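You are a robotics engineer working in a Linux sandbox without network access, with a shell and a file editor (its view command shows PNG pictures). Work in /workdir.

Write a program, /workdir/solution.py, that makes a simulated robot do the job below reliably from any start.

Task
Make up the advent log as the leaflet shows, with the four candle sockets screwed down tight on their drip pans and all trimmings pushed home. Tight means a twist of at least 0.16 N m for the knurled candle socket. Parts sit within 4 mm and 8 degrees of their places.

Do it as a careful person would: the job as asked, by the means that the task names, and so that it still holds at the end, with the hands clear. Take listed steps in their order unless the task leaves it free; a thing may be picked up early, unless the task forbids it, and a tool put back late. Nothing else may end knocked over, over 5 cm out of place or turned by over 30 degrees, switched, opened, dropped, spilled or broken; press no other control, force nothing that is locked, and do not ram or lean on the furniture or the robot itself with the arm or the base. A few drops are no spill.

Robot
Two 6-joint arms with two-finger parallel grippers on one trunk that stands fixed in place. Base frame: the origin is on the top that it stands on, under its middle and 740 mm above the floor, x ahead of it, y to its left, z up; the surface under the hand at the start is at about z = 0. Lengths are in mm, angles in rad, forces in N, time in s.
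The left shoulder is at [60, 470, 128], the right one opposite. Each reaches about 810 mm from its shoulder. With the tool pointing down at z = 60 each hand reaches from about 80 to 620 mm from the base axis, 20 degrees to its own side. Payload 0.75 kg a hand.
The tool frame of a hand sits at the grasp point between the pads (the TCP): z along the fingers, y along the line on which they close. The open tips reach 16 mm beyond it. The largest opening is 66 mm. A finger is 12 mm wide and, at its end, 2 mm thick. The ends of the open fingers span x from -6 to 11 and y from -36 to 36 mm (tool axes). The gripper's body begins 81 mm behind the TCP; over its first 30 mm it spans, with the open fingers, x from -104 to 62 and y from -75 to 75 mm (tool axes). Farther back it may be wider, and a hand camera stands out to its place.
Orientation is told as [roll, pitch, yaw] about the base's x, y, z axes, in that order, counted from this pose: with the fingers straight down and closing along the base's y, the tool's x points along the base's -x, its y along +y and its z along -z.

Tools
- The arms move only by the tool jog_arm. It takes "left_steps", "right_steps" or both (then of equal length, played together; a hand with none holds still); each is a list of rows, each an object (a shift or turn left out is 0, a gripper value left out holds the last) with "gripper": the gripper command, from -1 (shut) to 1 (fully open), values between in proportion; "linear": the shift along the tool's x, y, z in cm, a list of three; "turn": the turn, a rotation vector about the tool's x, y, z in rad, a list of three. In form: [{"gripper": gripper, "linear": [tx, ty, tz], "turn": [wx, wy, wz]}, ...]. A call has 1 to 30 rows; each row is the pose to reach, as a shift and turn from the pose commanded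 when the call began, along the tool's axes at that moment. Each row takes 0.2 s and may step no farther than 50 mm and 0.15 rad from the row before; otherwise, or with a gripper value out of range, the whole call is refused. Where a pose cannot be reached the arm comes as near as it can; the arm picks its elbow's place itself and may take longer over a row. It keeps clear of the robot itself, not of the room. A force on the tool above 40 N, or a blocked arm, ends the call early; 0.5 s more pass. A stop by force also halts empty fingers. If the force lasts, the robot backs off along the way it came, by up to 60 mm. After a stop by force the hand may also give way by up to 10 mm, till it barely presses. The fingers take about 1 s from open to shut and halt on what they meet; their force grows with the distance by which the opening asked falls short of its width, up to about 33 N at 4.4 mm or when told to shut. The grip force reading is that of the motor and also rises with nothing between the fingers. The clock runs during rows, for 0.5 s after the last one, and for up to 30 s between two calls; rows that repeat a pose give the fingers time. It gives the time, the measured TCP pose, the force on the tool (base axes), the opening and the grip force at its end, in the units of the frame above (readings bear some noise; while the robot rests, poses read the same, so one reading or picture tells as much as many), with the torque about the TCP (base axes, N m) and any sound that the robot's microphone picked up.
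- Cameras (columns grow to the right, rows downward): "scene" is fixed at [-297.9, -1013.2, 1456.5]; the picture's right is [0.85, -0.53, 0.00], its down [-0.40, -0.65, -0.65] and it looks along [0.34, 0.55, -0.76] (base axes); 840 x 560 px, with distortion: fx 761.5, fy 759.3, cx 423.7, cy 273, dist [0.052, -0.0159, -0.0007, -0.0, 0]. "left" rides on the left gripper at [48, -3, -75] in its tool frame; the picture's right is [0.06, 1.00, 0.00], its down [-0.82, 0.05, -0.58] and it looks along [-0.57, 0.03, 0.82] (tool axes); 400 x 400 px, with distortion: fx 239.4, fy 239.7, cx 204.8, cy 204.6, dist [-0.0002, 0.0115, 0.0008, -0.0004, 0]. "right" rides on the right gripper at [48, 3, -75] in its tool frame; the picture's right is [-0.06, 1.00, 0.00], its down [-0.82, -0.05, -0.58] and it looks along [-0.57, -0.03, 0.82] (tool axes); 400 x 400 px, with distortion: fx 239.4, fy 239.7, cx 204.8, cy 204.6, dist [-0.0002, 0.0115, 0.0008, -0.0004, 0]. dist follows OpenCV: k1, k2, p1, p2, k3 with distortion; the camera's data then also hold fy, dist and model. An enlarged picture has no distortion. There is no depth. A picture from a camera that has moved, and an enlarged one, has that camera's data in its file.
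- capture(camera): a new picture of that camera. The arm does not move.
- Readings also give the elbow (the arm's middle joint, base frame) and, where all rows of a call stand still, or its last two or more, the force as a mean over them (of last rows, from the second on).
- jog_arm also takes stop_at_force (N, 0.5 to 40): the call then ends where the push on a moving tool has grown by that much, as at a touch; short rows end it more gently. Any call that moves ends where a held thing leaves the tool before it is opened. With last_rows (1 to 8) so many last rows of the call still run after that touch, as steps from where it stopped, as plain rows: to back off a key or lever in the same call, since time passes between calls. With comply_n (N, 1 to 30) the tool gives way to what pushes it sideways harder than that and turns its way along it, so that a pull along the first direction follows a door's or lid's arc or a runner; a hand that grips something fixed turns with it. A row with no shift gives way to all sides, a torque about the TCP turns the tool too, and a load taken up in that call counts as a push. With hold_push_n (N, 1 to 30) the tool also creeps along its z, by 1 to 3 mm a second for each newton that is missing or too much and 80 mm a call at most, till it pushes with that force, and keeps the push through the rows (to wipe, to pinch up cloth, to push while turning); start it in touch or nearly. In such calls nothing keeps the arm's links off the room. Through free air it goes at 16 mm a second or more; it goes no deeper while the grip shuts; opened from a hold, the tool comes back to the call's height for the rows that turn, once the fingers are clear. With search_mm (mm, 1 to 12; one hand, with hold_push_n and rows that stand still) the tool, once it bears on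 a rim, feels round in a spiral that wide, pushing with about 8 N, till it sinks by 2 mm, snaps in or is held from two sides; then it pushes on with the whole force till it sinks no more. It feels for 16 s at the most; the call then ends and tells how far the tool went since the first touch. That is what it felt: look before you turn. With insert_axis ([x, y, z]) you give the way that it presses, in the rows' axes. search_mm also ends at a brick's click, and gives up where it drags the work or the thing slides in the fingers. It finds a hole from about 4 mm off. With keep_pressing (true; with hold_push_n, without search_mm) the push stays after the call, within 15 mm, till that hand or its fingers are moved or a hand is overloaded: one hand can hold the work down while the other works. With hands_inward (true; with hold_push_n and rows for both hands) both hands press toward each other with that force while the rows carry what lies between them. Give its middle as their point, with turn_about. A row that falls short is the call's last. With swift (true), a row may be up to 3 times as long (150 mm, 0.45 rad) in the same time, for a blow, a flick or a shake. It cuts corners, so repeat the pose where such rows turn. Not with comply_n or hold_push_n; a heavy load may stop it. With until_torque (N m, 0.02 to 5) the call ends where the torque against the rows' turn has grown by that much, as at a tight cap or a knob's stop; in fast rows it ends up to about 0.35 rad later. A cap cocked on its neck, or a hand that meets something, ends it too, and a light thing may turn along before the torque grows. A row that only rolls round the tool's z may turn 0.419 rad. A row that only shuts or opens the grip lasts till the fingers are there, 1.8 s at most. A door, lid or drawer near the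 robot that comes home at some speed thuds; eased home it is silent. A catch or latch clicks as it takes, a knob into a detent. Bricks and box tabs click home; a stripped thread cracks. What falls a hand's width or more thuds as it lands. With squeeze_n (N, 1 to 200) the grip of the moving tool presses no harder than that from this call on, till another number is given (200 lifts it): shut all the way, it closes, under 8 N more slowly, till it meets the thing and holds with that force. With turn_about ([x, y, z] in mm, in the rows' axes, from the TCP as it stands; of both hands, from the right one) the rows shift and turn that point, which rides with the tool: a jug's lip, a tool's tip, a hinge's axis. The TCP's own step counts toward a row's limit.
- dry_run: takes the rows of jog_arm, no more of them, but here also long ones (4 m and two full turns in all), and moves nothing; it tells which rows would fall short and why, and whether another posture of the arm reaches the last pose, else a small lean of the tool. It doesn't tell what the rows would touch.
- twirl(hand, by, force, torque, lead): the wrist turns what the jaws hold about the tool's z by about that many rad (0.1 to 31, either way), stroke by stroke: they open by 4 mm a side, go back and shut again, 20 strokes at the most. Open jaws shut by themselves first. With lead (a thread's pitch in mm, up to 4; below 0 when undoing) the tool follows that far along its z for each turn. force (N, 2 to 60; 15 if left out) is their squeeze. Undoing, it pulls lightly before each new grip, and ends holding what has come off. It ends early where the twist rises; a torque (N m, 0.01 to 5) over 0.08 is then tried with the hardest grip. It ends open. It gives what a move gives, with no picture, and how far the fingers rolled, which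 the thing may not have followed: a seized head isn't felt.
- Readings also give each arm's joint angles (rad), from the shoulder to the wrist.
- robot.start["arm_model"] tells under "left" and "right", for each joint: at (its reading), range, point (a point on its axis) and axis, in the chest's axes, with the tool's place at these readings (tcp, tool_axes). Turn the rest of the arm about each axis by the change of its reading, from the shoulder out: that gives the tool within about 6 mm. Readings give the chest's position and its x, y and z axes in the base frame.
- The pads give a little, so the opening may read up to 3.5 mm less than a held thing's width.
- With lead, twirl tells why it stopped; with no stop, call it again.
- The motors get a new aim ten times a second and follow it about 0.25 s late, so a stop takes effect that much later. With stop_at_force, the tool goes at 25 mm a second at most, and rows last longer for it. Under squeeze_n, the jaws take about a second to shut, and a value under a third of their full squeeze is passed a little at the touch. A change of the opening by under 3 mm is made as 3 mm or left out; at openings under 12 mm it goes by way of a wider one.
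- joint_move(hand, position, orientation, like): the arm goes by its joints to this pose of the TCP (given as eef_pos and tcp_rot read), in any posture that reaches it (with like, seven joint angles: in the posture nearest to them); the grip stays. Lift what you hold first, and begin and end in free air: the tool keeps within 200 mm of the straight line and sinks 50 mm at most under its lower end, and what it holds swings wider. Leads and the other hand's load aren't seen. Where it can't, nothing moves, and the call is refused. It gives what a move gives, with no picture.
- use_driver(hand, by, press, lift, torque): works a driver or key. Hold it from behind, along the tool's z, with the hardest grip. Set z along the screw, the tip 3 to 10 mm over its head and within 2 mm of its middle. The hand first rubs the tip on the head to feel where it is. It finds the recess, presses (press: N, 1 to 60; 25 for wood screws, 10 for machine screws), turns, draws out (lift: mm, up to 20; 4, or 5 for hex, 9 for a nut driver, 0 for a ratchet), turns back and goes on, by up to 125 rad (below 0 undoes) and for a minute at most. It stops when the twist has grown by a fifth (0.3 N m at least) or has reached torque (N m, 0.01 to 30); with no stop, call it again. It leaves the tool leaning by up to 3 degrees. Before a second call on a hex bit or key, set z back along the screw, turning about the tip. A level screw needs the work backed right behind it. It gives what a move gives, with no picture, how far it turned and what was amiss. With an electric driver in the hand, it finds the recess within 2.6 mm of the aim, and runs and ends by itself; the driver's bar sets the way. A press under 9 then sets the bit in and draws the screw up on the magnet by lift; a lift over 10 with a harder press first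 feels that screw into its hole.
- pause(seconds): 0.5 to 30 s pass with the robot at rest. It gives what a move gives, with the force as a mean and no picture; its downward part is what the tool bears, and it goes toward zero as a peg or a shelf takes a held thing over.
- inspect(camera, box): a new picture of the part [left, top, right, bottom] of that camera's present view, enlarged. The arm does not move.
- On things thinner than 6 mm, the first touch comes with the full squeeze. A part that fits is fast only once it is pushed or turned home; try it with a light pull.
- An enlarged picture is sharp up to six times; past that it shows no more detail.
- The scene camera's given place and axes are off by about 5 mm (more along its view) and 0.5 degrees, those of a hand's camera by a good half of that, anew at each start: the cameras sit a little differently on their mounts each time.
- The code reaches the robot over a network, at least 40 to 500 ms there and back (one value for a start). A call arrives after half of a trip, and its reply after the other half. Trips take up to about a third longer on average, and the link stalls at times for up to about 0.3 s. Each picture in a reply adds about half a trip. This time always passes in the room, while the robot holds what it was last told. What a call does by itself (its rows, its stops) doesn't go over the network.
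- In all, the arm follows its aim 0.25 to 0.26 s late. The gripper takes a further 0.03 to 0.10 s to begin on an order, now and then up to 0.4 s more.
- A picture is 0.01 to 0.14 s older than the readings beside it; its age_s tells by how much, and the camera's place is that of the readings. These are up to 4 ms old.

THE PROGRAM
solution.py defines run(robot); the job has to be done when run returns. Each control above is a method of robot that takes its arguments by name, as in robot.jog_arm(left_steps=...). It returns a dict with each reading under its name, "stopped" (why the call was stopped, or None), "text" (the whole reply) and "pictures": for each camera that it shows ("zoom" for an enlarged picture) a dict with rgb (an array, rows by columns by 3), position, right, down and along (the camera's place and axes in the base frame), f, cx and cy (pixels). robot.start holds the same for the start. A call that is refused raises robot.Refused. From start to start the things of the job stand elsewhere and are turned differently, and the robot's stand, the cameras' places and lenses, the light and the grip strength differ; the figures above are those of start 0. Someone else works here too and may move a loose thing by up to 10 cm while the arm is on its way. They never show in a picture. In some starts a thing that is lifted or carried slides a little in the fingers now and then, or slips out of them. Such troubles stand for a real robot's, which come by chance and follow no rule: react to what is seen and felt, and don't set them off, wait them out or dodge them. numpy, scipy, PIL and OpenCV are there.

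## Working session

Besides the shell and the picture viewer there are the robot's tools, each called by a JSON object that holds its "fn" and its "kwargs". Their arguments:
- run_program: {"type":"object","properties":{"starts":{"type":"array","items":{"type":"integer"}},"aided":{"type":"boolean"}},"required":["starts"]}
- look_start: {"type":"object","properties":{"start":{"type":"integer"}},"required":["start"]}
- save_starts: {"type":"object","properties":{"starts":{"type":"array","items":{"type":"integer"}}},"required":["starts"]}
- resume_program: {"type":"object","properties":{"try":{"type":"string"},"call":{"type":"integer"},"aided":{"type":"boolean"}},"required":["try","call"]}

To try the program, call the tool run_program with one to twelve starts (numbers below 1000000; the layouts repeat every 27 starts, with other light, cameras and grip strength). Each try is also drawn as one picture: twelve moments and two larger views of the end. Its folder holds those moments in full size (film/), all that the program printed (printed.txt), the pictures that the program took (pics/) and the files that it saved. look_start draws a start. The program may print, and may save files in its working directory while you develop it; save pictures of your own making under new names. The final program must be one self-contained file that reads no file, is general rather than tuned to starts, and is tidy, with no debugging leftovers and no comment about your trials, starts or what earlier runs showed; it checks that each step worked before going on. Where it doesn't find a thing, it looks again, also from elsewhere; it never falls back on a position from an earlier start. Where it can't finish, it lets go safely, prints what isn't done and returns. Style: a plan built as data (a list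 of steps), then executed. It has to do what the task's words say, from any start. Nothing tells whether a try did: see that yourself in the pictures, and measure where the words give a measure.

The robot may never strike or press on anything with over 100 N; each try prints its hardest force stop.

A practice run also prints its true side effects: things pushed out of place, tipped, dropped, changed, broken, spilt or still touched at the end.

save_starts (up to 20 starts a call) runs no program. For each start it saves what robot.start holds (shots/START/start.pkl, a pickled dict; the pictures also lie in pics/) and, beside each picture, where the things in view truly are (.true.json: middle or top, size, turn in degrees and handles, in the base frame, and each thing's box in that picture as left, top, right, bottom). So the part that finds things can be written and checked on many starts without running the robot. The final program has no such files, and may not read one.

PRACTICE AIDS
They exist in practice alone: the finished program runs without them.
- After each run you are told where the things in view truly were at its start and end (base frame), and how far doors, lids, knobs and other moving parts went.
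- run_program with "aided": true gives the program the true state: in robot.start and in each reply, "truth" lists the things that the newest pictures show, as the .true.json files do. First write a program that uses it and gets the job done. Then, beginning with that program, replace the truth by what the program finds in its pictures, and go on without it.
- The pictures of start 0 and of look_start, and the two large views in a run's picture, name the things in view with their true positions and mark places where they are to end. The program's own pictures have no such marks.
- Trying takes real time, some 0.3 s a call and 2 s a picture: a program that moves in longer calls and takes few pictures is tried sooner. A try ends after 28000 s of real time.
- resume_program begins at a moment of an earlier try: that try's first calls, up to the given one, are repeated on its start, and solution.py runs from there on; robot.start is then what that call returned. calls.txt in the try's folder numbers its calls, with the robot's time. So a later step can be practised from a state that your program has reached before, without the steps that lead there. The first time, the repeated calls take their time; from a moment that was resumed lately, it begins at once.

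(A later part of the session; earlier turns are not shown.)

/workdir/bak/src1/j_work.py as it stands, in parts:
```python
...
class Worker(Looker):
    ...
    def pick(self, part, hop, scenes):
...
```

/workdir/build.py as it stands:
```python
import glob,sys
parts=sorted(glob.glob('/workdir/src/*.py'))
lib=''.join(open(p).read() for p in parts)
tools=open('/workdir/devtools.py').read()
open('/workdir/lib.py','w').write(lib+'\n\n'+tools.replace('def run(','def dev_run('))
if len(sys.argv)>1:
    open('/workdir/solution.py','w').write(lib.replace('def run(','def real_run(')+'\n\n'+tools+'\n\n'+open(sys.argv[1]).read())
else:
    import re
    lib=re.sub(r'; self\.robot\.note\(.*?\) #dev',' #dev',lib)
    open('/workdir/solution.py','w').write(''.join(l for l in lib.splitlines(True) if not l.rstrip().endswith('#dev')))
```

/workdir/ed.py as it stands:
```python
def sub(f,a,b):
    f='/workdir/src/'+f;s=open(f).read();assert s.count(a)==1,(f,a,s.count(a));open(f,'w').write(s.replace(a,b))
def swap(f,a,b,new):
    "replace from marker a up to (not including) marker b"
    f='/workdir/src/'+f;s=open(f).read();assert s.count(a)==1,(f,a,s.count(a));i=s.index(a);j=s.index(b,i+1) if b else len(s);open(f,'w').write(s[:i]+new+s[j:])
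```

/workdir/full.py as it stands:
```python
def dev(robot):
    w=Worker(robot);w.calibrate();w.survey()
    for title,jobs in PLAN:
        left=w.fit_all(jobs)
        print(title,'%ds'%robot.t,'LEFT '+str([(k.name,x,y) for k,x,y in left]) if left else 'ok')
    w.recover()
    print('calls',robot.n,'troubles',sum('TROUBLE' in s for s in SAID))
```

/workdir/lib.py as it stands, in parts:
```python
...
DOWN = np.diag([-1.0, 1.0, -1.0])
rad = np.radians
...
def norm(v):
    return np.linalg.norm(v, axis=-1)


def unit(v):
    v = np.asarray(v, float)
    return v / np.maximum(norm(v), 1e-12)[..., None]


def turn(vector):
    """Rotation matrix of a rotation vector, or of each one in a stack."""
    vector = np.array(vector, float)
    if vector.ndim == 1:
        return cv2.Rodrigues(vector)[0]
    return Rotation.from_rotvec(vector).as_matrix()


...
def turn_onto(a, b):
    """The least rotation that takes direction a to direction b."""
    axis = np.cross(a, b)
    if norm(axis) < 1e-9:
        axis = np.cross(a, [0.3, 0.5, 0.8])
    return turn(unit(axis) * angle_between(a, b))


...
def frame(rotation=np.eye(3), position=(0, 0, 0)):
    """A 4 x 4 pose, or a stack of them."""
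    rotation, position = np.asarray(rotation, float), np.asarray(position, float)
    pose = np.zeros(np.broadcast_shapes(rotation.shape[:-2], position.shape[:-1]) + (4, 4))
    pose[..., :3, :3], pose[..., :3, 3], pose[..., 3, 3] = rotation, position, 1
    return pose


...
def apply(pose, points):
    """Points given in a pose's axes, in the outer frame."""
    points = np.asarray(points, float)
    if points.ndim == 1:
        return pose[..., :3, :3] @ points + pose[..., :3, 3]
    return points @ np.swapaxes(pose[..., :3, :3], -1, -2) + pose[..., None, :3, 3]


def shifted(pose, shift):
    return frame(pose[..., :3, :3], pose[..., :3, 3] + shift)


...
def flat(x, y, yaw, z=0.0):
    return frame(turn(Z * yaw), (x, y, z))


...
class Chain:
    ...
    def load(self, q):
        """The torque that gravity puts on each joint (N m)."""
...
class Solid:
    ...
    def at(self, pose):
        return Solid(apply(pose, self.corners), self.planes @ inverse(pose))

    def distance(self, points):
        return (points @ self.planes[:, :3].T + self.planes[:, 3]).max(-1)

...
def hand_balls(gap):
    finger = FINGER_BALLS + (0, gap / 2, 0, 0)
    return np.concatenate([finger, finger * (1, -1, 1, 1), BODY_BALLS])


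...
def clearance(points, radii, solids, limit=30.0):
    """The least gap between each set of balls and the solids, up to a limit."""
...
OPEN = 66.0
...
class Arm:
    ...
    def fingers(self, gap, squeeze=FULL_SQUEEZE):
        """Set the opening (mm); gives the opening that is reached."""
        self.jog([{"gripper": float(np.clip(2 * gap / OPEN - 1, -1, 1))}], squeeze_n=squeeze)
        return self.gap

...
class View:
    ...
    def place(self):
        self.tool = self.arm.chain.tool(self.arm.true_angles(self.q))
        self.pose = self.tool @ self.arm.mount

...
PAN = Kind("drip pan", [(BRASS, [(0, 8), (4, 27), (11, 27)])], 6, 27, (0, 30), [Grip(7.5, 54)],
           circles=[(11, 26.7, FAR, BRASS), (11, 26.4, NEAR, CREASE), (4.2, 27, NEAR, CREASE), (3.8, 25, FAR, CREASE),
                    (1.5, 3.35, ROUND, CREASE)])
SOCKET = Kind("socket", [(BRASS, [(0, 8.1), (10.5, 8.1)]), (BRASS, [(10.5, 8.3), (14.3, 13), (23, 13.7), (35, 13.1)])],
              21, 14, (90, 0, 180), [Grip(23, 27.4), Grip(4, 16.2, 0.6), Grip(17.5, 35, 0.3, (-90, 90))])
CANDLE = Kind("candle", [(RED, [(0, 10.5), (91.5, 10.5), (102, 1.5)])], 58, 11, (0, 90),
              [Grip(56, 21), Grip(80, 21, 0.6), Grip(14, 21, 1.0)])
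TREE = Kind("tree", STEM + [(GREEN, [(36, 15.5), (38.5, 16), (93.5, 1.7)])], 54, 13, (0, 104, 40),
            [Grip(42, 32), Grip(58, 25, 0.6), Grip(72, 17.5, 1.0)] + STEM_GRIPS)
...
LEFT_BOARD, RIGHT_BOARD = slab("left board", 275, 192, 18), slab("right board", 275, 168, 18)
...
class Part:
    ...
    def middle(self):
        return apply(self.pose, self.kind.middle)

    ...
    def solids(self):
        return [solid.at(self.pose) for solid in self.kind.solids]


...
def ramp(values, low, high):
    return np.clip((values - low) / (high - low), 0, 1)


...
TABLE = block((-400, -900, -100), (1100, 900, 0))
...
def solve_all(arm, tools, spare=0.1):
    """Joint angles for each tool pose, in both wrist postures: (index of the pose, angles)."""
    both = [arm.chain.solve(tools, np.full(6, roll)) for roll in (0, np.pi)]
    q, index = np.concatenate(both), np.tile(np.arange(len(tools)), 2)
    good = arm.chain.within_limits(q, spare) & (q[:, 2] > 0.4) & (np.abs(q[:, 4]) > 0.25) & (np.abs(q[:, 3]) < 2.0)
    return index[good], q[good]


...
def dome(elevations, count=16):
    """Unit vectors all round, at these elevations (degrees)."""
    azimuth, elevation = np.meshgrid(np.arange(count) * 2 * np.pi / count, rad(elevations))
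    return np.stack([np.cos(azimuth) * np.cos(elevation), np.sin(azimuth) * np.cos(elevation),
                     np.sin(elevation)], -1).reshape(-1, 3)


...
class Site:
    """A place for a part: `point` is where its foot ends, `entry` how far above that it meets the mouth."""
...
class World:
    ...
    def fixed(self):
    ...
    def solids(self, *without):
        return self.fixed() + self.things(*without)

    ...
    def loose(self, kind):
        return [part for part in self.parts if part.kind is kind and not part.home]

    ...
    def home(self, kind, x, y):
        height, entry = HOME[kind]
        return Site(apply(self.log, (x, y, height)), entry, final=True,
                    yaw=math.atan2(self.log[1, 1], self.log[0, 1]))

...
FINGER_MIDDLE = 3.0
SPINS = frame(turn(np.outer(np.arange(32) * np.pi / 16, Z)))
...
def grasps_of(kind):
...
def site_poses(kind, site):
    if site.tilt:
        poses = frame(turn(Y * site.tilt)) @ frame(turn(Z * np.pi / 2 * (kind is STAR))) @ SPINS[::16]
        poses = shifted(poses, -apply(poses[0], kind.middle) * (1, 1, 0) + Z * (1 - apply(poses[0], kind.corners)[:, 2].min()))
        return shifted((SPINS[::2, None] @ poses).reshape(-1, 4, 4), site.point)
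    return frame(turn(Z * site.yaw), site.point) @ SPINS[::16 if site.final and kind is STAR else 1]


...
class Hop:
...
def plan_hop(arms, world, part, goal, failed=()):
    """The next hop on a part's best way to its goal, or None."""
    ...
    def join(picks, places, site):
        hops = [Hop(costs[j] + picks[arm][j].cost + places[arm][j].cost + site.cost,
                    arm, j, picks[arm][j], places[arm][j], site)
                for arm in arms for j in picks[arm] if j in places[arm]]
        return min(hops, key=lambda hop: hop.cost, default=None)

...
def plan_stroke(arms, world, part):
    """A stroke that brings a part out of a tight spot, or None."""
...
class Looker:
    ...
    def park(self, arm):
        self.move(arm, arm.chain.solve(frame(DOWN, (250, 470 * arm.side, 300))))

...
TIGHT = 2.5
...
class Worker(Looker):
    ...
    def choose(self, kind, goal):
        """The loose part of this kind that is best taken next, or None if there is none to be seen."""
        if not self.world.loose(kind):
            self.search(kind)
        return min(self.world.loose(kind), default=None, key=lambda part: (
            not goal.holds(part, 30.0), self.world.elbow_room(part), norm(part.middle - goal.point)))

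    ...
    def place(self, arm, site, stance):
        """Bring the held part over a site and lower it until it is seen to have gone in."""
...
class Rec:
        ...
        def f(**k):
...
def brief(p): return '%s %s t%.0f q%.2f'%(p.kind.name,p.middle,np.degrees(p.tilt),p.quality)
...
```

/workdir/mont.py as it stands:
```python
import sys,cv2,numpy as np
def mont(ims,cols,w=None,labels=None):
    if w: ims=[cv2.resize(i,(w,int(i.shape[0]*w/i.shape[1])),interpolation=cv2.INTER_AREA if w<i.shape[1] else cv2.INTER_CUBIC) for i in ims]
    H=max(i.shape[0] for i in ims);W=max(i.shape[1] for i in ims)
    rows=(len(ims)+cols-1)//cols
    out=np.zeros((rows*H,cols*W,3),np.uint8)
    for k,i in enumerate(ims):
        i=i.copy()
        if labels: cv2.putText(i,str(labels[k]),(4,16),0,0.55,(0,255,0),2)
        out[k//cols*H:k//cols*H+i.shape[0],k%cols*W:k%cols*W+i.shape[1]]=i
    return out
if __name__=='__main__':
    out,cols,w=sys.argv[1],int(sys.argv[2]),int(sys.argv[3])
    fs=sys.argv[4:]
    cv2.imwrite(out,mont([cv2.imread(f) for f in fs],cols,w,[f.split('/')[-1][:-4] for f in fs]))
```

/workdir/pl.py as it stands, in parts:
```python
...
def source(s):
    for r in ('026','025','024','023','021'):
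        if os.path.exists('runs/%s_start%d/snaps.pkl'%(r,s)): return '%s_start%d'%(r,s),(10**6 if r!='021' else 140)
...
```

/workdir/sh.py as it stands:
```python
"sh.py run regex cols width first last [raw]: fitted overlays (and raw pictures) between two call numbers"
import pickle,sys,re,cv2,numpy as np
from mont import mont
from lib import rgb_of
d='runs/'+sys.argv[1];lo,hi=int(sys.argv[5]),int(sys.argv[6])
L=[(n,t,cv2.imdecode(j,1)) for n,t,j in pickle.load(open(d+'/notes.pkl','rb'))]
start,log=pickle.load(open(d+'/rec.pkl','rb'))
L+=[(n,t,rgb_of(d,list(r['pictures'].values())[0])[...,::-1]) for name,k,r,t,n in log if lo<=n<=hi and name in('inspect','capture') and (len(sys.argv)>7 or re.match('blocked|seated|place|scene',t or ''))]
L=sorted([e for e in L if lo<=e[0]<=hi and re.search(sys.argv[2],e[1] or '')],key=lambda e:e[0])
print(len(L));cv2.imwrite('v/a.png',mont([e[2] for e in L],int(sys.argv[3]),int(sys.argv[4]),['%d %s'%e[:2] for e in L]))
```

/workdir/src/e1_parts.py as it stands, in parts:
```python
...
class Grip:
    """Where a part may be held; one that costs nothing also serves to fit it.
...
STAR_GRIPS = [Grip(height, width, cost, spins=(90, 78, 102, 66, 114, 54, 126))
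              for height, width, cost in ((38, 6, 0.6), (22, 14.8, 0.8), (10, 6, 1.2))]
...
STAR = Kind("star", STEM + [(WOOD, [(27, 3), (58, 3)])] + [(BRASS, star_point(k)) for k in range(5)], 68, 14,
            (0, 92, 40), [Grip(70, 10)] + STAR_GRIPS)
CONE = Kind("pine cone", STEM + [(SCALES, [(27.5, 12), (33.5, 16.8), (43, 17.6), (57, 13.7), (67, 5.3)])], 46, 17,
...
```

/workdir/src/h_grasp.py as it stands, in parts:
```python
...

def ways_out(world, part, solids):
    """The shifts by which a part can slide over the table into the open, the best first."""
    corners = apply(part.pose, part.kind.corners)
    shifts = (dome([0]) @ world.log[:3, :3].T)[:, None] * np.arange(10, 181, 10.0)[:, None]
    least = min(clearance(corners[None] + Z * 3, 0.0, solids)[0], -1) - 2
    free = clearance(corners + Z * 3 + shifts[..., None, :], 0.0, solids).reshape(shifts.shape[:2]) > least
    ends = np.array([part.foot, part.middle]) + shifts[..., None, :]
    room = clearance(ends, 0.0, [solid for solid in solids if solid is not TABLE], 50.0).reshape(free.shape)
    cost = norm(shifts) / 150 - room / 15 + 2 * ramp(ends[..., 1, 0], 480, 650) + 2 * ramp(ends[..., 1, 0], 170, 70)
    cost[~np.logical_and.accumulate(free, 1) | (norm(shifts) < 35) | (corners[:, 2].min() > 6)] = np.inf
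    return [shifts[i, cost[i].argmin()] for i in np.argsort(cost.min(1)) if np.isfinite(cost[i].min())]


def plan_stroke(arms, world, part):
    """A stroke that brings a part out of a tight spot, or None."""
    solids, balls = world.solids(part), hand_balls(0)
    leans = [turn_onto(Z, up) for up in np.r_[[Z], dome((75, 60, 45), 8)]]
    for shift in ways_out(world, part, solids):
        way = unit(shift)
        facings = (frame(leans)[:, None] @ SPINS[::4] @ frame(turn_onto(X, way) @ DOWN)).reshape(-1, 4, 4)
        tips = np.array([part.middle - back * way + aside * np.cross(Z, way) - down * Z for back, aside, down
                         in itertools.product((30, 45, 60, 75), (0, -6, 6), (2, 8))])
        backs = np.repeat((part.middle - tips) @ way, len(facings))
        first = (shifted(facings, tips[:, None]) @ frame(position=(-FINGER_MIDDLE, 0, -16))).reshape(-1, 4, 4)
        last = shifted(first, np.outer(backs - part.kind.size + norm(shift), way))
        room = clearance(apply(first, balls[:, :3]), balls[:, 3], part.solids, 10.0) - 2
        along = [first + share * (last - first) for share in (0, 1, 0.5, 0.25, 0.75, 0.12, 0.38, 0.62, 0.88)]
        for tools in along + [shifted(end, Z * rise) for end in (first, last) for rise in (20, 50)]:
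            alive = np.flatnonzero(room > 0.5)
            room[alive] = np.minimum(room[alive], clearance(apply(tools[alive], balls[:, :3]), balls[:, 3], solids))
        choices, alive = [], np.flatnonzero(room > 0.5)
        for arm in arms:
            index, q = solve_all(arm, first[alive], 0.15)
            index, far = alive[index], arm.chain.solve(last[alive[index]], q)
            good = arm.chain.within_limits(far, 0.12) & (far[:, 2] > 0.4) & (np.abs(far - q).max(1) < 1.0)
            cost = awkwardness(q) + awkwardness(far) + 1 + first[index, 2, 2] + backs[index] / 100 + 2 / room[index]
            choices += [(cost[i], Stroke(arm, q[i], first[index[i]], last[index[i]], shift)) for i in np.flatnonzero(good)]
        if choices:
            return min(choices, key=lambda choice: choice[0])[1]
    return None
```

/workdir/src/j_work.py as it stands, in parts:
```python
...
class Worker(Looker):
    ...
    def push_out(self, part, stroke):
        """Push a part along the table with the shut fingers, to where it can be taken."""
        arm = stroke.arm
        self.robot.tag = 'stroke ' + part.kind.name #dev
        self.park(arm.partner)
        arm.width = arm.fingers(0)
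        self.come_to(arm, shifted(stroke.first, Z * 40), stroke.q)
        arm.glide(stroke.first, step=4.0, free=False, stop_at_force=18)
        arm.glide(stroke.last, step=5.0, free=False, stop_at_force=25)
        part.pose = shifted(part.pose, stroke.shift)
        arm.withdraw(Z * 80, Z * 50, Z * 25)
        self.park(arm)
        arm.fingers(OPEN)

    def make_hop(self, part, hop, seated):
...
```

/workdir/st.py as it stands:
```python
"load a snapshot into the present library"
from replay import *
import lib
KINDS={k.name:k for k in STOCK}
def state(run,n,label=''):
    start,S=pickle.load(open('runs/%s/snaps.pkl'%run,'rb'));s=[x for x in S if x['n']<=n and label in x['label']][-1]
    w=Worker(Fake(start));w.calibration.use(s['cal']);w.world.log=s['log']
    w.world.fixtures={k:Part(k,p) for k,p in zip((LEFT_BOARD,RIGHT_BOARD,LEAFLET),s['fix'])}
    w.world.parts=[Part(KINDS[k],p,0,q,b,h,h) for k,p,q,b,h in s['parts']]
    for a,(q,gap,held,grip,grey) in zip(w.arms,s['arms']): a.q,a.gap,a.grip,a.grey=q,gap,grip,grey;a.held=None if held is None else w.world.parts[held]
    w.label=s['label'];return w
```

```bash
cd /workdir; cat > dr.py <<'E'
"offline: drop parts at random places and see whether the planner gets them home"
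from st import *
import time,sys
from multiprocessing import Pool
RUNS=['029_start%d'%s for s in (41,45,48,53,38,30,35,71,103)]
def one(seed):
    rng=np.random.default_rng(seed);run=RUNS[seed%9]
    S=[s for s in pickle.load(open('runs/%s/snaps.pkl'%run,'rb'))[1] if 'JOB' in s['label']][:20];s=S[rng.integers(20)]
    w=state(run,s['n'],'JOB');W=w.world;*name,x,y=w.label.split('JOB ')[1].split();kind=KINDS[' '.join(name)];x,y=float(x),float(y)
    goal=W.home(kind,x,y)
    if not W.loose(kind): return None
    p=w.choose(kind,goal);src=p.middle.copy();solids=[s for s in W.solids(p)]
    for _ in range(500):
        tilt={PAN:0,SOCKET:90,CANDLE:90}.get(kind) if kind in(PAN,SOCKET,CANDLE) else kind.rests[1]
        pose=site_poses(kind,Site(np.zeros(3),tilt=rad(tilt)));pose=pose[rng.integers(len(pose))]
        t=rng.uniform(-0.1,1.1);at=(src*(1-t)+goal.point*t)[:2]+rng.normal(0,70,2)
        ground=0
        for sol in W.fixed():
            if 5<sol.high[2]<40 and sol.distance(np.r_[at,sol.high[2]-2])<-8: ground=sol.high[2]
        p.pose=flat(*at,rng.uniform(0,1),ground)@pose
        if clearance(apply(p.pose,kind.corners)[None]+Z*1.5,0.0,solids)[0]>0 and clearance(p.middle[None,None],0.0,solids)[0]>3 and at[0]>60: break
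    else: return None
    b=brief(p)[:-6];seq=[];t0=time.time();failed=[];worst=0
    for k in range(7):
        hop=plan_hop(w.arms,W,p,goal,failed)
        st=plan_stroke(w.arms,W,p) if not hop or hop.pick.cost>TIGHT else None
        if st: seq.append('S%s(%s)'%(st.shift[:2],hop and round(float(hop.pick.cost),1)));p.pose=shifted(p.pose,st.shift);continue
        if hop is None: break
        g=grasps_of(kind);seq.append('%s w%.0f p%.0f %.1f'%(hop.arm.name[0],g.widths[hop.grasp],np.degrees(g.pitches[hop.grasp]),hop.pick.cost));worst=max(worst,hop.pick.cost)
        p.pose=shifted(hop.place.pose,hop.site.point);failed+=[hop]*(hop.site.tilt>0)
        if hop.site.final: p.home=True;break
    return seed,p.home,worst,b,seq,'logy %.0f'%W.log[1,3]
if __name__=='__main__':
    np.set_printoptions(precision=0)
    seeds=range(int(sys.argv[1]),int(sys.argv[2])) if len(sys.argv)==3 else map(int,sys.argv[2:])
    R=[r for r in Pool(2).imap_unordered(one,seeds) if r]
    for r in sorted(R):
        if not r[1] or r[2]>2.5 or len(sys.argv)>3: print(r[0],'ok  ' if r[1] else 'FAIL',r[3],' | '.join(r[4]))
    print(len(R),'fail',sum(not r[1] for r in R),'tight',sum(r[1] and r[2]>2.5 for r in R),'with strokes',sum(any(s[0]=='S' for s in r[4]) for r in R))
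E
python3 build.py full.py; time OMP_NUM_THREADS=1 timeout 570 python3 dr.py 0 360 2>&1 | tail -50
```

```text
multiprocessing.pool.RemoteTraceback: 
"""
Traceback (most recent call last):
  File "/workdir/dr.py", line 30, in one
    p.pose=shifted(hop.place.pose,hop.site.point);failed+=[hop]*(hop.site.tilt>0)
                                                          ~~~~~^^~~~~~~~~~~~~~~~~
TypeError: can't multiply sequence by non-int of type 'numpy.bool'
"""

The above exception was the direct cause of the following exception:

Traceback (most recent call last):
  File "/workdir/dr.py", line 36, in <module>
    R=[r for r in Pool(2).imap_unordered(one,seeds) if r]
                  ~~~~~~~~~~~~~~~~~~~~~~^^^^^^^^^^^
TypeError: can't multiply sequence by non-int of type 'numpy.bool'
real	0m3.413s
user	0m5.864s
sys	0m0.363s
```

```bash
cd /workdir; sed -i 's/\[hop\]\*(hop.site.tilt>0)/[hop]*bool(hop.site.tilt>0)/' dr.py; time OMP_NUM_THREADS=1 timeout 570 python3 dr.py 0 360 2>&1 | tail -50
```

```text
129 FAIL tree [ 705. -174.   13.] t104 
193 ok   pine cone [477.  17.  19.] t90 r w35 p45 2.8 | l w35 p0 0.1
206 FAIL star [ 623. -176.    7.] t92 
208 FAIL star [ 613. -149.    7.] t92 
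215 FAIL candle [325. 454.  12.] t90 
248 FAIL tree [ 692. -128.   13.] t104 
252 FAIL candle [400. 456.  12.] t90 
298 FAIL star [ 566. -181.    7.] t92 
324 FAIL tree [ 556. -161.   13.] t104 
330 FAIL tree [ 615. -182.   13.] t104 
360 fail 9 tight 1 with strokes 11
real	3m42.714s
user	7m10.385s
sys	0m7.474s
```

```bash
cd /workdir; cat > x1.py <<'E'
from ed import *
sub('e1_parts.py',"(0, 92, 40), [Grip(70, 10)] + STAR_GRIPS)","(0, 92, 40), [Grip(70, 10), Grip(68, 48, 2.0, (-18, 18, -54, 54), (90,))] + STAR_GRIPS)")
swap('h_grasp.py','def ways_out(','def plan_stroke(','''def ways_out(world, part, solids):
    """The shifts by which a part can slide over the table to where it has more room round and above it, the best first."""
    corners = apply(part.pose, part.kind.corners)
    shifts = (dome([0]) @ world.log[:3, :3].T)[:, None] * np.arange(0, 181, 10.0)[:, None]
    least = min(clearance(corners[None] + Z * 3, 0.0, solids)[0], -1) - 2
    free = clearance(corners + Z * 3 + shifts[..., None, :], 0.0, solids).reshape(shifts.shape[:2]) > least
    columns = np.concatenate([point + np.outer(range(0, 211, 30), Z) for point in (part.foot, part.middle)])
    room = clearance(columns + shifts[..., None, :], 0.0, [solid for solid in solids if solid is not TABLE], 50.0)
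    x = part.middle[0] + shifts[..., 0]
    cost = norm(shifts) / 150 - room.reshape(free.shape) / 15 + 2 * ramp(x, 480, 650) + 2 * ramp(x, 170, 70)
    useless = (norm(shifts) < 35) | (cost > cost[0, 0]) | (corners[:, 2].min() > 6)
    cost[useless | ~np.logical_and.accumulate(free, 1)] = np.inf
    return [shifts[i, cost[i].argmin()] for i in np.argsort(cost.min(1)) if np.isfinite(cost[i].min())]


''')
sub('j_work.py',"""                self.park(arm)
            except Trouble:""","""                self.park(arm)
                arm.fingers(OPEN)
            except Trouble:""")
E
cat ed.py; python3 - < x1.py; python3 build.py full.py; cat > y1.py <<'E'
from st import *
for n in (1113,1126,1141,1178,1552):
    w=state('029_start45',n,'HOP' if n>1170 else 'hop');W=w.world;p=[p for p in W.parts if p.kind is STAR][0];g=grasps_of(STAR)
    hop=plan_hop(w.arms,W,p,W.home(STAR,50,0));st=plan_stroke(w.arms,W,p)
    print(n,brief(p),p.foot,hop and (hop.arm.name,g.widths[hop.grasp],np.degrees(g.pitches[hop.grasp]),round(hop.pick.cost,1),hop.site.point,hop.site.tilt),st and st.shift,[s[:2].round() for s in ways_out(W,p,W.solids(p))])
E
python3 y1.py; OMP_NUM_THREADS=1 python3 dr.py x 129 193 206 208 215 248 252 298 324 330
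```

```text
def sub(f,a,b):
    f='/workdir/src/'+f;s=open(f).read();assert s.count(a)==1,(f,a,s.count(a));open(f,'w').write(s.replace(a,b))
def swap(f,a,b,new):
    "replace from marker a up to (not including) marker b"
    f='/workdir/src/'+f;s=open(f).read();assert s.count(a)==1,(f,a,s.count(a));i=s.index(a);j=s.index(b,i+1) if b else len(s);open(f,'w').write(s[:i]+new+s[j:])
1113 star [ 585.53 -370.35    6.56] t93 q0.47 [ 625.68 -425.14    9.67] ('right', np.float64(6.0), np.float64(-75.0), np.float64(0.2), array([323.9 ,  11.19,  24.94]), 0.0) [-36.81  15.66  -0.22] [array([-37.,  16.]), array([-35.,  36.])]
1126 star [ 585.53 -370.35    6.56] t93 q0.47 [ 625.68 -425.14    9.67] ('right', np.float64(6.0), np.float64(-75.0), np.float64(0.2), array([323.9 ,  11.19,  24.94]), 0.0) [-36.81  15.66  -0.22] [array([-37.,  16.]), array([-35.,  36.])]
1141 star [ 585.53 -370.35    6.56] t93 q0.47 [ 625.68 -425.14    9.67] ('right', np.float64(6.0), np.float64(-75.0), np.float64(0.2), array([323.9 ,  11.19,  24.94]), 0.0) [-36.81  15.66  -0.22] [array([-37.,  16.]), array([-35.,  36.])]
1178 star [ 650.21 -163.46    5.95] t92 q0.46 [ 715.66 -145.21    8.6 ] None None [array([-31., -74.]), array([ -1., -60.]), array([-139.,  -56.]), array([-180.,    2.]), array([-57., -56.]), array([ 15., -37.]), array([-110.,   47.]), array([-28.,  29.]), array([-15.,  37.])]
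1552 star [ 650.64 -163.29    6.02] t92 q0.44 [ 716.13 -145.18    8.84] None None [array([-100.,  -98.]), array([-39., -92.]), array([ -1., -60.]), array([-139.,  -56.]), array([-180.,    2.]), array([ 15., -37.]), array([-110.,   47.]), array([-28.,  29.]), array([-15.,  37.])]
129 FAIL tree [ 705. -174.   13.] t104 
193 ok   pine cone [477.  17.  19.] t90 r w35 p45 2.8 | l w35 p0 0.1
206 FAIL star [ 623. -176.    7.] t92 
208 FAIL star [ 613. -149.    7.] t92 
215 FAIL candle [325. 454.  12.] t90 
248 FAIL tree [ 692. -128.   13.] t104 
252 FAIL candle [400. 456.  12.] t90 
298 FAIL star [ 566. -181.    7.] t92 
324 FAIL tree [ 556. -161.   13.] t104 
330 FAIL tree [ 615. -182.   13.] t104 
10 fail 9 tight 1 with strokes 0
```

```bash
cd /workdir; ls -l --time-style=full-iso runs/029_start*/log.txt runs/029_start41/raw/*zoom.png | awk '{print $7,$9}' | sort | sed -n '1p;$p'; ls -l --time-style=full-iso runs/029_start*/log.txt | awk '{print $7,$9}'; ls runs/029_start41; time OMP_NUM_THREADS=1 timeout 570 python3 dr.py 0 360 2>&1 | tail -14
```

```text
14:31:48.295794780 runs/029_start41/raw/4zoom.png
15:35:03.281605171 runs/029_start48/log.txt
15:23:33.239836497 runs/029_start103/log.txt
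15:26:38.115888284 runs/029_start30/log.txt
15:30:43.636170986 runs/029_start35/log.txt
15:24:35.346832931 runs/029_start38/log.txt
15:24:14.663240550 runs/029_start41/log.txt
15:24:11.551891966 runs/029_start45/log.txt
15:35:03.281605171 runs/029_start48/log.txt
15:21:10.068246539 runs/029_start53/log.txt
15:28:03.345160613 runs/029_start71/log.txt
calls.txt
film
film.png
log.txt
notes.pkl
pics
printed.txt
raw
rec.pkl
snaps.pkl
solution.py
129 FAIL tree [ 705. -174.   13.] t104 
174 ok   socket [478. 223.  15.] t90 l w27 p38 2.5 | l w27 p0 0.1
193 ok   pine cone [477.  17.  19.] t90 r w35 p45 2.8 | l w35 p0 0.1
206 FAIL star [ 623. -176.    7.] t92 
208 FAIL star [ 613. -149.    7.] t92 
215 FAIL candle [325. 454.  12.] t90 
234 ok   tree [473. -27.  13.] t104 l w18 p-82 3.3 | l w32 p0 0.1
248 FAIL tree [ 692. -128.   13.] t104 
252 FAIL candle [400. 456.  12.] t90 
298 FAIL star [ 566. -181.    7.] t92 
324 FAIL tree [ 556. -161.   13.] t104 
330 FAIL tree [ 615. -182.   13.] t104 
360 fail 9 tight 3 with strokes 9
real	3m23.859s
user	6m35.525s
sys	0m6.175s
```

```bash
cd /workdir; OMP_NUM_THREADS=1 timeout 570 python3 pl.py 2>&1 | grep -E -B1 'STROKE|NOHOP' | cut -c1-220
```

```text
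   hard socket [276. 343.  32.] t90['l w27 p-82 1.9+0.3', 'l w27 p0 0.1+0.2']
   NOHOP r0 star [560. 294.  -4.] t12[]
   NOHOP r1 star [560. 294.  -4.] t12[]
--
5 (26 hops, 13s)
   NOHOP r0 tree [ 392. -212.   12.] t104[]
   NOHOP r1 tree [ 392. -212.   12.] t104[]
--
   hard socket [255. 235.  14.] t91['l w27 p-82 1.7+0.4', 'r w27 p0 0.1+0.2']
   hard star [ 591. -263.    7.] t91['STROKE r [-37. -15.  -0.] from [ 655. -235.   19.] dir [ 3.  3. -9.] (hop 2.8)', 'r w6 p-75 0.2+0.3', 'l w10 p-15 0.2+0.2']
--
   hard socket [524. 371.  14.] t90['l w27 p-82 1.4+0.3', 'l w27 p0 0.1+0.2']
   hard socket [175. 394.  14.] t88['STROKE l [ 46. 111.   0.] from [172. 363.  28.] dir [  0.  -0. -10.] (hop 3.1)', 'l w27 p98 0.1+0.1', 'l w27 p30 0.3+0.2', 'l w27 p0 0.1+0.2']
```

```bash
cd /workdir; cat > y1.py <<'E'
from pl import *
np.set_printoptions(precision=0)
print(source(5))
for run in (source(5)[0],'027_start32'):
    S=[s for s in pickle.load(open('runs/%s/snaps.pkl'%run,'rb'))[1] if 'JOB' in s['label']]
    w=state(run,S[0]['n'],'JOB');W=w.world
    print(run,W.log[:3,3],[f.foot for f in W.fixtures.values()])
    print([brief(p) for p in W.parts if norm(p.middle[:2]-(392,-212))<120])
    for p in W.parts:
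        if p.kind is TREE and norm(p.middle[:2]-(392,-212))<30:
            hop=plan_hop(w.arms,W,p,W.home(TREE,50,100));st=plan_stroke(w.arms,W,p)
            print(brief(p),p.foot,hop and hop.pick.cost,st and st.shift,[s[:2] for s in ways_out(W,p,W.solids(p))])
E
python3 y1.py; grep -A3 'JOB tree' runs/027_start32/log.txt | cut -c1-150 | head -12
```

```text
('023_start5', 1000000)
023_start5 [378.  10.  36.] [array([366., 343.,  -0.]), array([ 366., -312.,   -0.]), array([531.,  11.,   0.])]
['tree [ 392. -212.   12.] t104 q0.36']
tree [ 392. -212.   12.] t104 q0.36 [ 343. -194.   25.] None None [array([-60.,   0.])]
027_start32 [378.  11.  36.] [array([366., 343.,  -0.]), array([ 367., -312.,   -0.]), array([531.,  11.,   0.])]
['tree [ 393. -212.   12.] t105 q0.29']
tree [ 393. -212.   12.] t105 q0.29 [ 344. -193.   25.] None None [array([-60.,  -0.])]
723 1316s JOB tree 50 100
728 1324s  sight tree [ 393.2 -211.9   11.8] t105 q0.29 -> tree [ 393.2 -211.4   13.8] t104 q0.34
728 1324s  hop stroke right [-60.   -1.   -0.3]
740 1352s  sight tree [ 333.2 -212.4   11.5] t104 q0.34 -> tree [ 336.5 -222.6   13.3] t104 q0.37
--
855 1547s JOB tree 50 -100
860 1554s  sight tree [ 489.1 -117.7   12.6] t106 q0.31 -> tree [ 489.7 -117.8   13.8] t105 q0.37
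860 1554s  hop right pitch -82 w 15 cost 0.9+0.8 [ 334.4 -166.    25.2] 0.0 
865 1562s   pre [ 0.2 -0.2  0.6] q 0.39 bias 1.5
```

```bash
cd /workdir; cat > y1.py <<'E'
from pl import *
np.set_printoptions(precision=0)
def old_ways(world, part, solids):
    corners = apply(part.pose, part.kind.corners)
    shifts = (dome([0]) @ world.log[:3, :3].T)[:, None] * np.arange(10, 181, 10.0)[:, None]
    least = min(clearance(corners[None] + Z * 3, 0.0, solids)[0], -1) - 2
    free = clearance(corners + Z * 3 + shifts[..., None, :], 0.0, solids).reshape(shifts.shape[:2]) > least
    ends = np.array([part.foot, part.middle]) + shifts[..., None, :]
    room = clearance(ends, 0.0, [solid for solid in solids if solid is not TABLE], 50.0).reshape(free.shape)
    cost = norm(shifts) / 150 - room / 15 + 2 * ramp(ends[..., 1, 0], 480, 650) + 2 * ramp(ends[..., 1, 0], 170, 70)
    cost[~np.logical_and.accumulate(free, 1) | (norm(shifts) < 35) | (corners[:, 2].min() > 6)] = np.inf
    return [shifts[i, cost[i].argmin()] for i in np.argsort(cost.min(1)) if np.isfinite(cost[i].min())]
new=lib.ways_out
for run,n,l in (('027_start32',728,'hop'),('027_start32',723,'JOB'),('023_start5',10**6,'JOB')):
    w=state(run,n,l);W=w.world
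    print(w.label,[brief(p) for p in W.parts if norm(p.middle[:2]-(392,-212))<170])
    for p in W.parts:
        if p.kind is TREE and norm(p.middle[:2]-(392,-212))<30:
          for f in (new,old_ways):
            lib.ways_out=f
            hop=plan_hop(w.arms,W,p,W.home(TREE,50,100));st=plan_stroke(w.arms,W,p)
            print(brief(p),p.foot,hop and hop.pick.cost,st and st.shift,[s[:2] for s in f(W,p,W.solids(p))])
E
python3 y1.py; sed -n '/^728 /,/^800 /p' runs/027_start32/log.txt | grep -E 'sight|hop|TROUB' | cut -c1-150;  python3 sh.py 027_start32 'sight tree' 4 330 723 745
```

```text
658 1175s  hop left pitch 0 w 27 cost 0.1+0.1 [383.2 163.6  38. ] 0.0 final ['drip pan [ 389. -136.   43.] t0 q0.42', 'socket [ 393. -135.   58.] t0 q0.39', 'tree [ 489. -118.   13.] t106 q0.31', 'bauble [ 332. -354.   49.] t0 q0.44', 'pine cone [ 400. -354.   54.] t0 q0.43', 'tree [ 393. -212.   12.] t105 q0.29', 'star [ 513. -219.    7.] t91 q0.18']
tree [ 393. -212.   12.] t105 q0.29 [ 344. -193.   25.] 3.1999219477044587 [-60.  -1.  -0.] [array([-60.,  -1.])]
tree [ 393. -212.   12.] t105 q0.29 [ 344. -193.   25.] 3.1999219477044587 [-60.  -1.  -0.] [array([-60.,  -1.]), array([40.,  1.])]
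723 1316s JOB tree 50 100 ['drip pan [ 389. -136.   43.] t0 q0.42', 'socket [ 393. -135.   58.] t0 q0.39', 'tree [ 489. -118.   13.] t106 q0.31', 'bauble [ 332. -354.   49.] t0 q0.44', 'pine cone [ 400. -354.   54.] t0 q0.43', 'tree [ 393. -212.   12.] t105 q0.29', 'star [ 513. -219.    7.] t91 q0.18']
tree [ 393. -212.   12.] t105 q0.29 [ 344. -193.   25.] 3.1999219477044587 [-60.  -1.  -0.] [array([-60.,  -1.])]
tree [ 393. -212.   12.] t105 q0.29 [ 344. -193.   25.] 3.1999219477044587 [-60.  -1.  -0.] [array([-60.,  -1.]), array([40.,  1.])]
187 263s JOB ['bauble [ 331. -354.   50.] t0 q0.49', 'pine cone [ 400. -355.   53.] t0 q0.32', 'tree [ 489. -119.   12.] t105 q0.40', 'tree [ 392. -212.   12.] t104 q0.36', 'star [ 514. -220.    6.] t92 q0.38']
tree [ 392. -212.   12.] t104 q0.36 [ 343. -194.   25.] None None [array([-60.,   0.])]
tree [ 392. -212.   12.] t104 q0.36 [ 343. -194.   25.] None [40. -0.  0.] [array([-60.,   0.]), array([40., -0.])]
728 1324s  sight tree [ 393.2 -211.9   11.8] t105 q0.29 -> tree [ 393.2 -211.4   13.8] t104 q0.34
728 1324s  hop stroke right [-60.   -1.   -0.3]
740 1352s  sight tree [ 333.2 -212.4   11.5] t104 q0.34 -> tree [ 336.5 -222.6   13.3] t104 q0.37
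740 1352s  hop right pitch -82 w 15 cost 1.4+1.2 [327.4 112.7  24.8] 0.0 
782 1423s  sight tree [330.  111.9  78.8] t0 q0.37 -> tree [328.8 111.4  71.6] t0 q0.38
782 1423s  hop left pitch 0 w 32 cost 0.1+0.1 [430.1 113.5  18.3] 0.0 final
4
```

View /workdir/v/a.png

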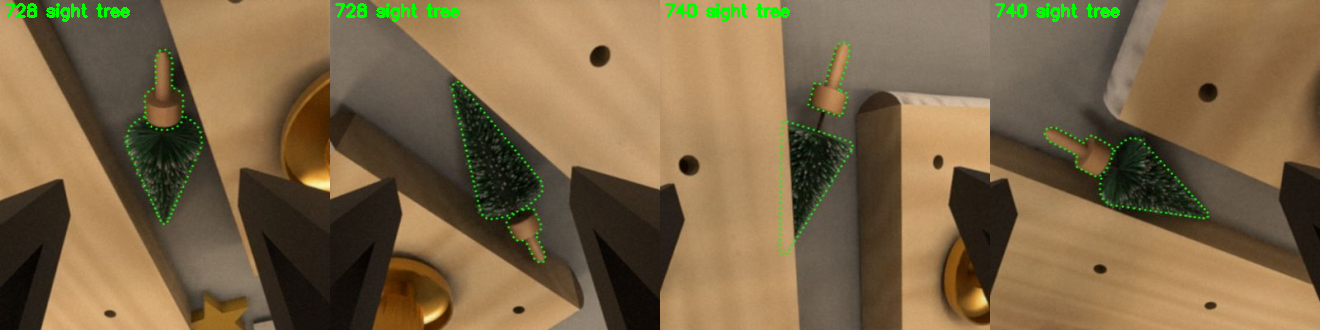

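```bash
cd /workdir; cat > y1.py <<'E'
from pl import *
np.set_printoptions(precision=1)
w=state('023_start5',10**6,'JOB');W=w.world
part=[p for p in W.parts if p.kind is TREE and norm(p.middle[:2]-(392,-212))<30][0]
print([(brief(p),p.foot) for p in W.parts if p.kind is STAR], W.log, W.fixtures[RIGHT_BOARD].pose)
solids, balls = W.solids(part), hand_balls(0)
leans = [turn_onto(Z, up) for up in np.r_[[Z], dome((75, 60, 45), 8)]]
shift=ways_out(W,part,solids)[0];way=unit(shift)
facings = (frame(leans)[:, None] @ SPINS[::4] @ frame(turn_onto(X, way) @ DOWN)).reshape(-1, 4, 4)
tips = np.array([part.middle - back * way + aside * np.cross(Z, way) - down * Z for back, aside, down in itertools.product((30, 45, 60, 75), (0, -6, 6), (2, 8))])
backs = np.repeat((part.middle - tips) @ way, len(facings))
first = (shifted(facings, tips[:, None]) @ frame(position=(-FINGER_MIDDLE, 0, -16))).reshape(-1, 4, 4)
last = shifted(first, np.outer(backs - part.kind.size + norm(shift), way))
room = clearance(apply(first, balls[:, :3]), balls[:, 3], part.solids, 10.0) - 2
print((room>0.5).sum())
along = [first + share * (last - first) for share in (0, 1, 0.5, 0.25, 0.75, 0.12, 0.38, 0.62, 0.88)]
for tools in along + [shifted(end, Z * rise) for end in (first, last) for rise in (20, 50)]:
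    alive = np.flatnonzero(room > -5)
    room[alive] = np.minimum(room[alive], clearance(apply(tools[alive], balls[:, :3]), balls[:, 3], solids))
    print((room>0.5).sum(),room.max())
for i in np.argsort(-room)[:6]: print(room[i],first[i,:3,3],first[i,:3,2],first[i,:3,0],len(solve_all(w.arms[1],first[i:i+1],0.15)[0]))
E
python3 y1.py
```

```text
[('star [ 513.9 -219.9    6.1] t92 q0.38', array([ 539.2, -282.9,    8.5]))] [[  1.    0.   -0.  378.2]
 [ -0.    1.    0.   10.4]
 [  0.   -0.    1.   36.2]
 [  0.    0.    0.    1. ]] [[   1.     0.    -0.   365.6]
 [  -0.     1.     0.  -312.4]
 [   0.    -0.     1.    -0. ]
 [   0.     0.     0.     1. ]]
3627
0 -5.008104935143196
0 -5.008104935143196
0 -5.008104935143196
0 -5.008104935143196
0 -5.008104935143196
0 -5.008104935143196
0 -5.008104935143196
0 -5.008104935143196
0 -5.008104935143196
0 -5.008104935143196
0 -5.008104935143196
0 -5.008104935143196
0 -5.008104935143196
-5.008104935143196 [ 415.2 -212.4   -3.5] [ 0.5 -0.5  0.7] [-0.5  0.5  0.7] 0
-5.027481163578981 [ 425.2 -219.1  -12.1] [0. 0. 1.] [-1.  0.  0.] 0
-5.033499724811434 [ 427.9 -221.    -5.1] [-0.2  0.   1. ] [-0.7  0.7 -0.2] 0
-5.040400608509239 [ 420.7 -220.1  -12.2] [-0.   0.2  1. ] [ 0.7 -0.7  0.2] 0
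-5.04367722532497 [ 418.6 -218.4  -11.9] [ 0.2 -0.2  1. ] [0.  1.  0.2] 0
-5.047757548007626 [ 427.  -215.5  -11.4] [-0.3  0.   1. ] [-0. -1.  0.] 0
```

```bash
cd /workdir; cat > x1.py <<'E'
from ed import *
sub('h_grasp.py',"""        facings = (frame(leans)[:, None] @ SPINS[::4] @ frame(turn_onto(X, way) @ DOWN)).reshape(-1, 4, 4)
""","""        heading = turn(Z * math.atan2(way[1], way[0]))
        facings = (frame(leans)[:, None] @ SPINS[::4] @ frame(heading @ DOWN)).reshape(-1, 4, 4)
""")
E
python3 - < x1.py; grep -n 'turn_onto' src/*.py | cut -c1-170; python3 build.py full.py; OMP_NUM_THREADS=1 python3 pl.py 5 18 2>&1 | cut -c1-250; time OMP_NUM_THREADS=1 timeout 570 python3 dr.py 360 760 2>&1 | tail -24
```

```text
src/a_geometry.py:47:def turn_onto(a, b):
src/e3_survey.py:45:    rotation = turn_onto(part.axis, Z) @ part.pose[:3, :3]
src/f_motion.py:17:    forearm = FOREARM.at(frame(turn_onto(Z, axes[3]), places[2]))
src/h_grasp.py:218:    leans = [turn_onto(Z, up) for up in np.r_[[Z], dome((75, 60, 45), 8)]]
src/j_work.py:315:        upright = turn(Z * site.misalignment(part)) @ turn_onto(part.axis, Z) @ part.pose[:3, :3]
5 (29 hops, 14s)
   hard tree [ 392. -212.   12.] t104['STROKE r [-60.   0.  -0.] from [ 440. -212.   26.] dir [  0.   0. -10.] (hop None)', 'r w6 p137 2.0+0.3', 'l w32 p45 0.3+0.3', 'l w32 p0 0.1+0.1']
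18 (28 hops, 16s)
   hard socket [524. 371.  14.] t90['l w27 p-82 1.4+0.3', 'l w27 p0 0.1+0.2']
   hard socket [175. 394.  14.] t88['STROKE l [ 46. 111.   0.] from [172. 363.  28.] dir [  0.   0. -10.] (hop 3.1)', 'l w27 p98 0.1+0.1', 'l w27 p30 0.3+0.2', 'l w27 p0 0.1+0.2']
405 ok   socket [472.  -3.  15.] t90 r w27 p60 3.3 | l w27 p0 0.1
457 FAIL socket [574. 177.  15.] t90 
464 ok   drip pan [479. -13.   6.] t0 r w54 p15 2.5
509 FAIL candle [576. 243.  12.] t90 
514 ok   star [481.   6.   7.] t92 r w15 p45 3.0 | l w10 p-22 0.2
531 ok   star [ 622. -233.    7.] t92 r w15 p-75 2.9 | r w10 p22 0.2
595 FAIL star [ 668. -204.    7.] t92 S[ 42. -43.](None)
643 FAIL star [ 660. -186.    7.] t92 
651 ok   candle [491. -30.  12.] t90 l w21 p-60 2.8 | r w21 p-7 0.1
688 ok   drip pan [586. 208.   6.] t0 l w54 p22 2.7 | r w54 p0 0.1
706 ok   candle [459. 176.  12.] t90 l w21 p112 3.8 | r w21 p38 0.5
710 FAIL pine cone [ 588. -179.   19.] t90 
719 FAIL star [ 608. -190.    7.] t92 
758 FAIL pine cone [ 607. -151.   19.] t90 
400 fail 7 tight 7 with strokes 10
real	3m23.512s
user	6m32.782s
sys	0m5.666s
```

```bash
cd /workdir; grep -h 'tighten' runs/029_start*/log.txt | cut -d' ' -f3- | tr -s ' ' | cut -c1-130 | head -50; grep -l CRACK runs/02[5-9]*/log.txt; grep -h 'stroke T' runs/029_start*/log.txt | awk '{print $6}' | sort | uniq -c | head -20
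```

```text
 tighten [10.1 28.2 30.4 35.8] [-0. -0. -0.] gap 26.4 
 tighten [-10.6 17. 26.5 38. 33.9] [-0.1 0.3 0.1] gap 26.4 
 tighten [14.7 21.7 28.4 32.8 32.4] [ 0.1 0.3 -0. ] gap 26.1 
 tighten [ 9.6 29.9 31.5 34.2] [0. 0. 0.] gap 27.0 
 tighten [-2.2 30.4 35.3 30.2] [-0.2 0. -0.2] gap 26.8 
 tighten [-0.5 22.4 25.2 25.1 32.2 34.2] [ 0.1 -0.2 -0. ] gap 26.4 
 tighten [ 2. 20.8 21.1 27.4 32.7 34.2] [0.3 0.4 0.5] gap 26.2 
 tighten [-5.7 19.4 23.8 28.8 29.7 34.4] [ 0.1 0.4 -0.2] gap 26.2 
 tighten [20.1 30.6 25.3 23.7 29.1 28.8 32.5] [-0.2 -0.5 0.1] gap 26.6 
 tighten [11.1 19. 24.2 24.2 27.5 26.3 28.5 30.5] [-0.2 -0.1 -0. ] gap 26.3 
 tighten [12.8 24.8 24.1 26.4 27.4 17.5 13. 18.4 14.8 15.6 15.7 19.5] [-1.7 1.5 -0.1] gap 25.9 
 tighten [ 9.2 25.4 26.4 24.3 21.7 22. 19.7 22. 14.5 20. 13.9 13.6] [0. 0.2 0. ] gap 26.6 
 tighten [-2. 14. 17.7 22.1 24.7 21.2 27.1 23.2 30.7 31.6] [-0.1 -0.2 -0.3] gap 26.2 
 tighten [10.7 19.7 20.7 25. 29.9 27.9 27.8] [-0. 0.3 0. ] gap 26.9 
 tighten [-0.9 21.1 24.9 24. 27.4 27.2 28.5 31. ] [-0.3 -0.1 -0. ] gap 26.2 
 tighten [12. 32.3 37. 36.9] [ 0. -0.3 0. ] gap 27.2 
 tighten [-4.9 24.8 30.9 29.5] [-0.2 -0.1 0. ] gap 26.9 
 tighten [ 0. 32.5 37. 41.6] [ 0.3 -0.3 -0.3] gap 26.1 
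 tighten [ 7.6 31.3 42.2 44.2] [0. 0.1 0. ] gap 26.5 
 tighten [-3.3 19.2 18.2 27.7 29.9 25.3 35.5] [0.2 0.3 0. ] gap 26.1 
 tighten [ 4. 12.8 29.4 31.1 27.5] [-0.3 0.5 -0.2] gap 26.4 
 tighten [11.2 21.3 23.9 26.4 26.6 24.8 26.5 24.5 26.3 22.8 2.3] [-1.6 2. 0. ] gap 26.2 
 tighten [ 1.7 22.9 20.5 33.4 25.5 30.4] [ 0.7 0.5 -0.1] gap 26.5 
 tighten [12.8 12.8 9.8 6.2 8.2 5.7 4.9 3. 11.8 12.7 20.9 13.9] [0.3 0.2 0.3] gap 26.3 
 tighten [-1.2 21.2 26. 30.5 35.6] [-0.1 -0.1 0.1] gap 26.4 
 tighten [-2.2 29.6 25.6 30.5] [0. 0.1 0. ] gap 26.2 
 tighten [ 7.2 10.6 18.2 16.2 19.3 21.3 21.5 26.2 25.2 28. 33.9] [ 0.1 -0. 0.2] gap 26.2 
 tighten [12.9 20.3 21.2 19.3 21.4 24.4 21.9 28.9 25.4 28.2 32. ] [ 0.1 -0. 0. ] gap 26.2 
 tighten [ 8.7 26.7 25.5 28.8 22.7 19.2 21.9 19.6 15.8 13.9 13.8 -10.2] [-0.5 0.3 -0.3] gap 26.4 
 tighten [ 1.4 25.1 30. 29.2] [0.1 0.1 0.3] gap 26.0 
 tighten [-3.1 23.2 27.5 28.1 26.2 23. 25.8 6.8 7.7 9.9 12.6 14.7] [-0.5 1.1 -0. ] gap 26.4 
 tighten [11.6 19.9 20.7 24.6 26.7 28.8 36. ] [-0.3 0.1 -0. ] gap 26.0 
 tighten [14.2 5.5 10.5 21. 6.9 14.2 18.4 14.3 10.2 13.1 24.2 23.3] [ 1.9 0.8 -0.2] gap 24.8 
 tighten [12.4 24.4 25.6 28.4 32.3] [-0.2 0.2 -0.3] gap 26.0 
 tighten [ 6.8 20.7 16.6 14.6 16.8 21.8 21.8 23.9 26.9 25.8 24.7 27. ] [-0. -0.3 0.1] gap 26.5 
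 tighten [ 2.3 16.3 7.3 10.4 12.3 7.3 11.2 21.2 18.9 12.9 13.1 14.9] [ 1.1 -0.7 -0.4] gap 26.4 
 tighten [11.1 15.1 23.2 19.8 24.1 24.1 17.8 26.1 25.1 29.1 29.1 28.2] [ 0.5 -0.2 -0.4] gap 26.4 
 tighten [12.2 18.6 24. 24.8 24.2 25.2 30.3 25.1 30.3] [-0.2 0.5 -0. ] gap 26.5 
 tighten [-0.7 19.6 21. 21.6 24.3 25.9 26.7 25.7 26.2 23. 26.3 26.2] [1.1 0.9 0.4] gap 26.6 
     36 [
      3 [-0.
      9 [-0.1
     13 [-0.2
      3 [-0.3
      8 [-0.4
     14 [-0.5
      4 [-0.6
      6 [-0.7
      4 [-0.8
      4 [-0.9
      5 [-1.
      2 [-1.1
      1 [-1.2
      1 [-1.3
      5 [-1.4
      2 [-1.5
      2 [-1.7
      1 [-1.8
      1 [-1.9
```

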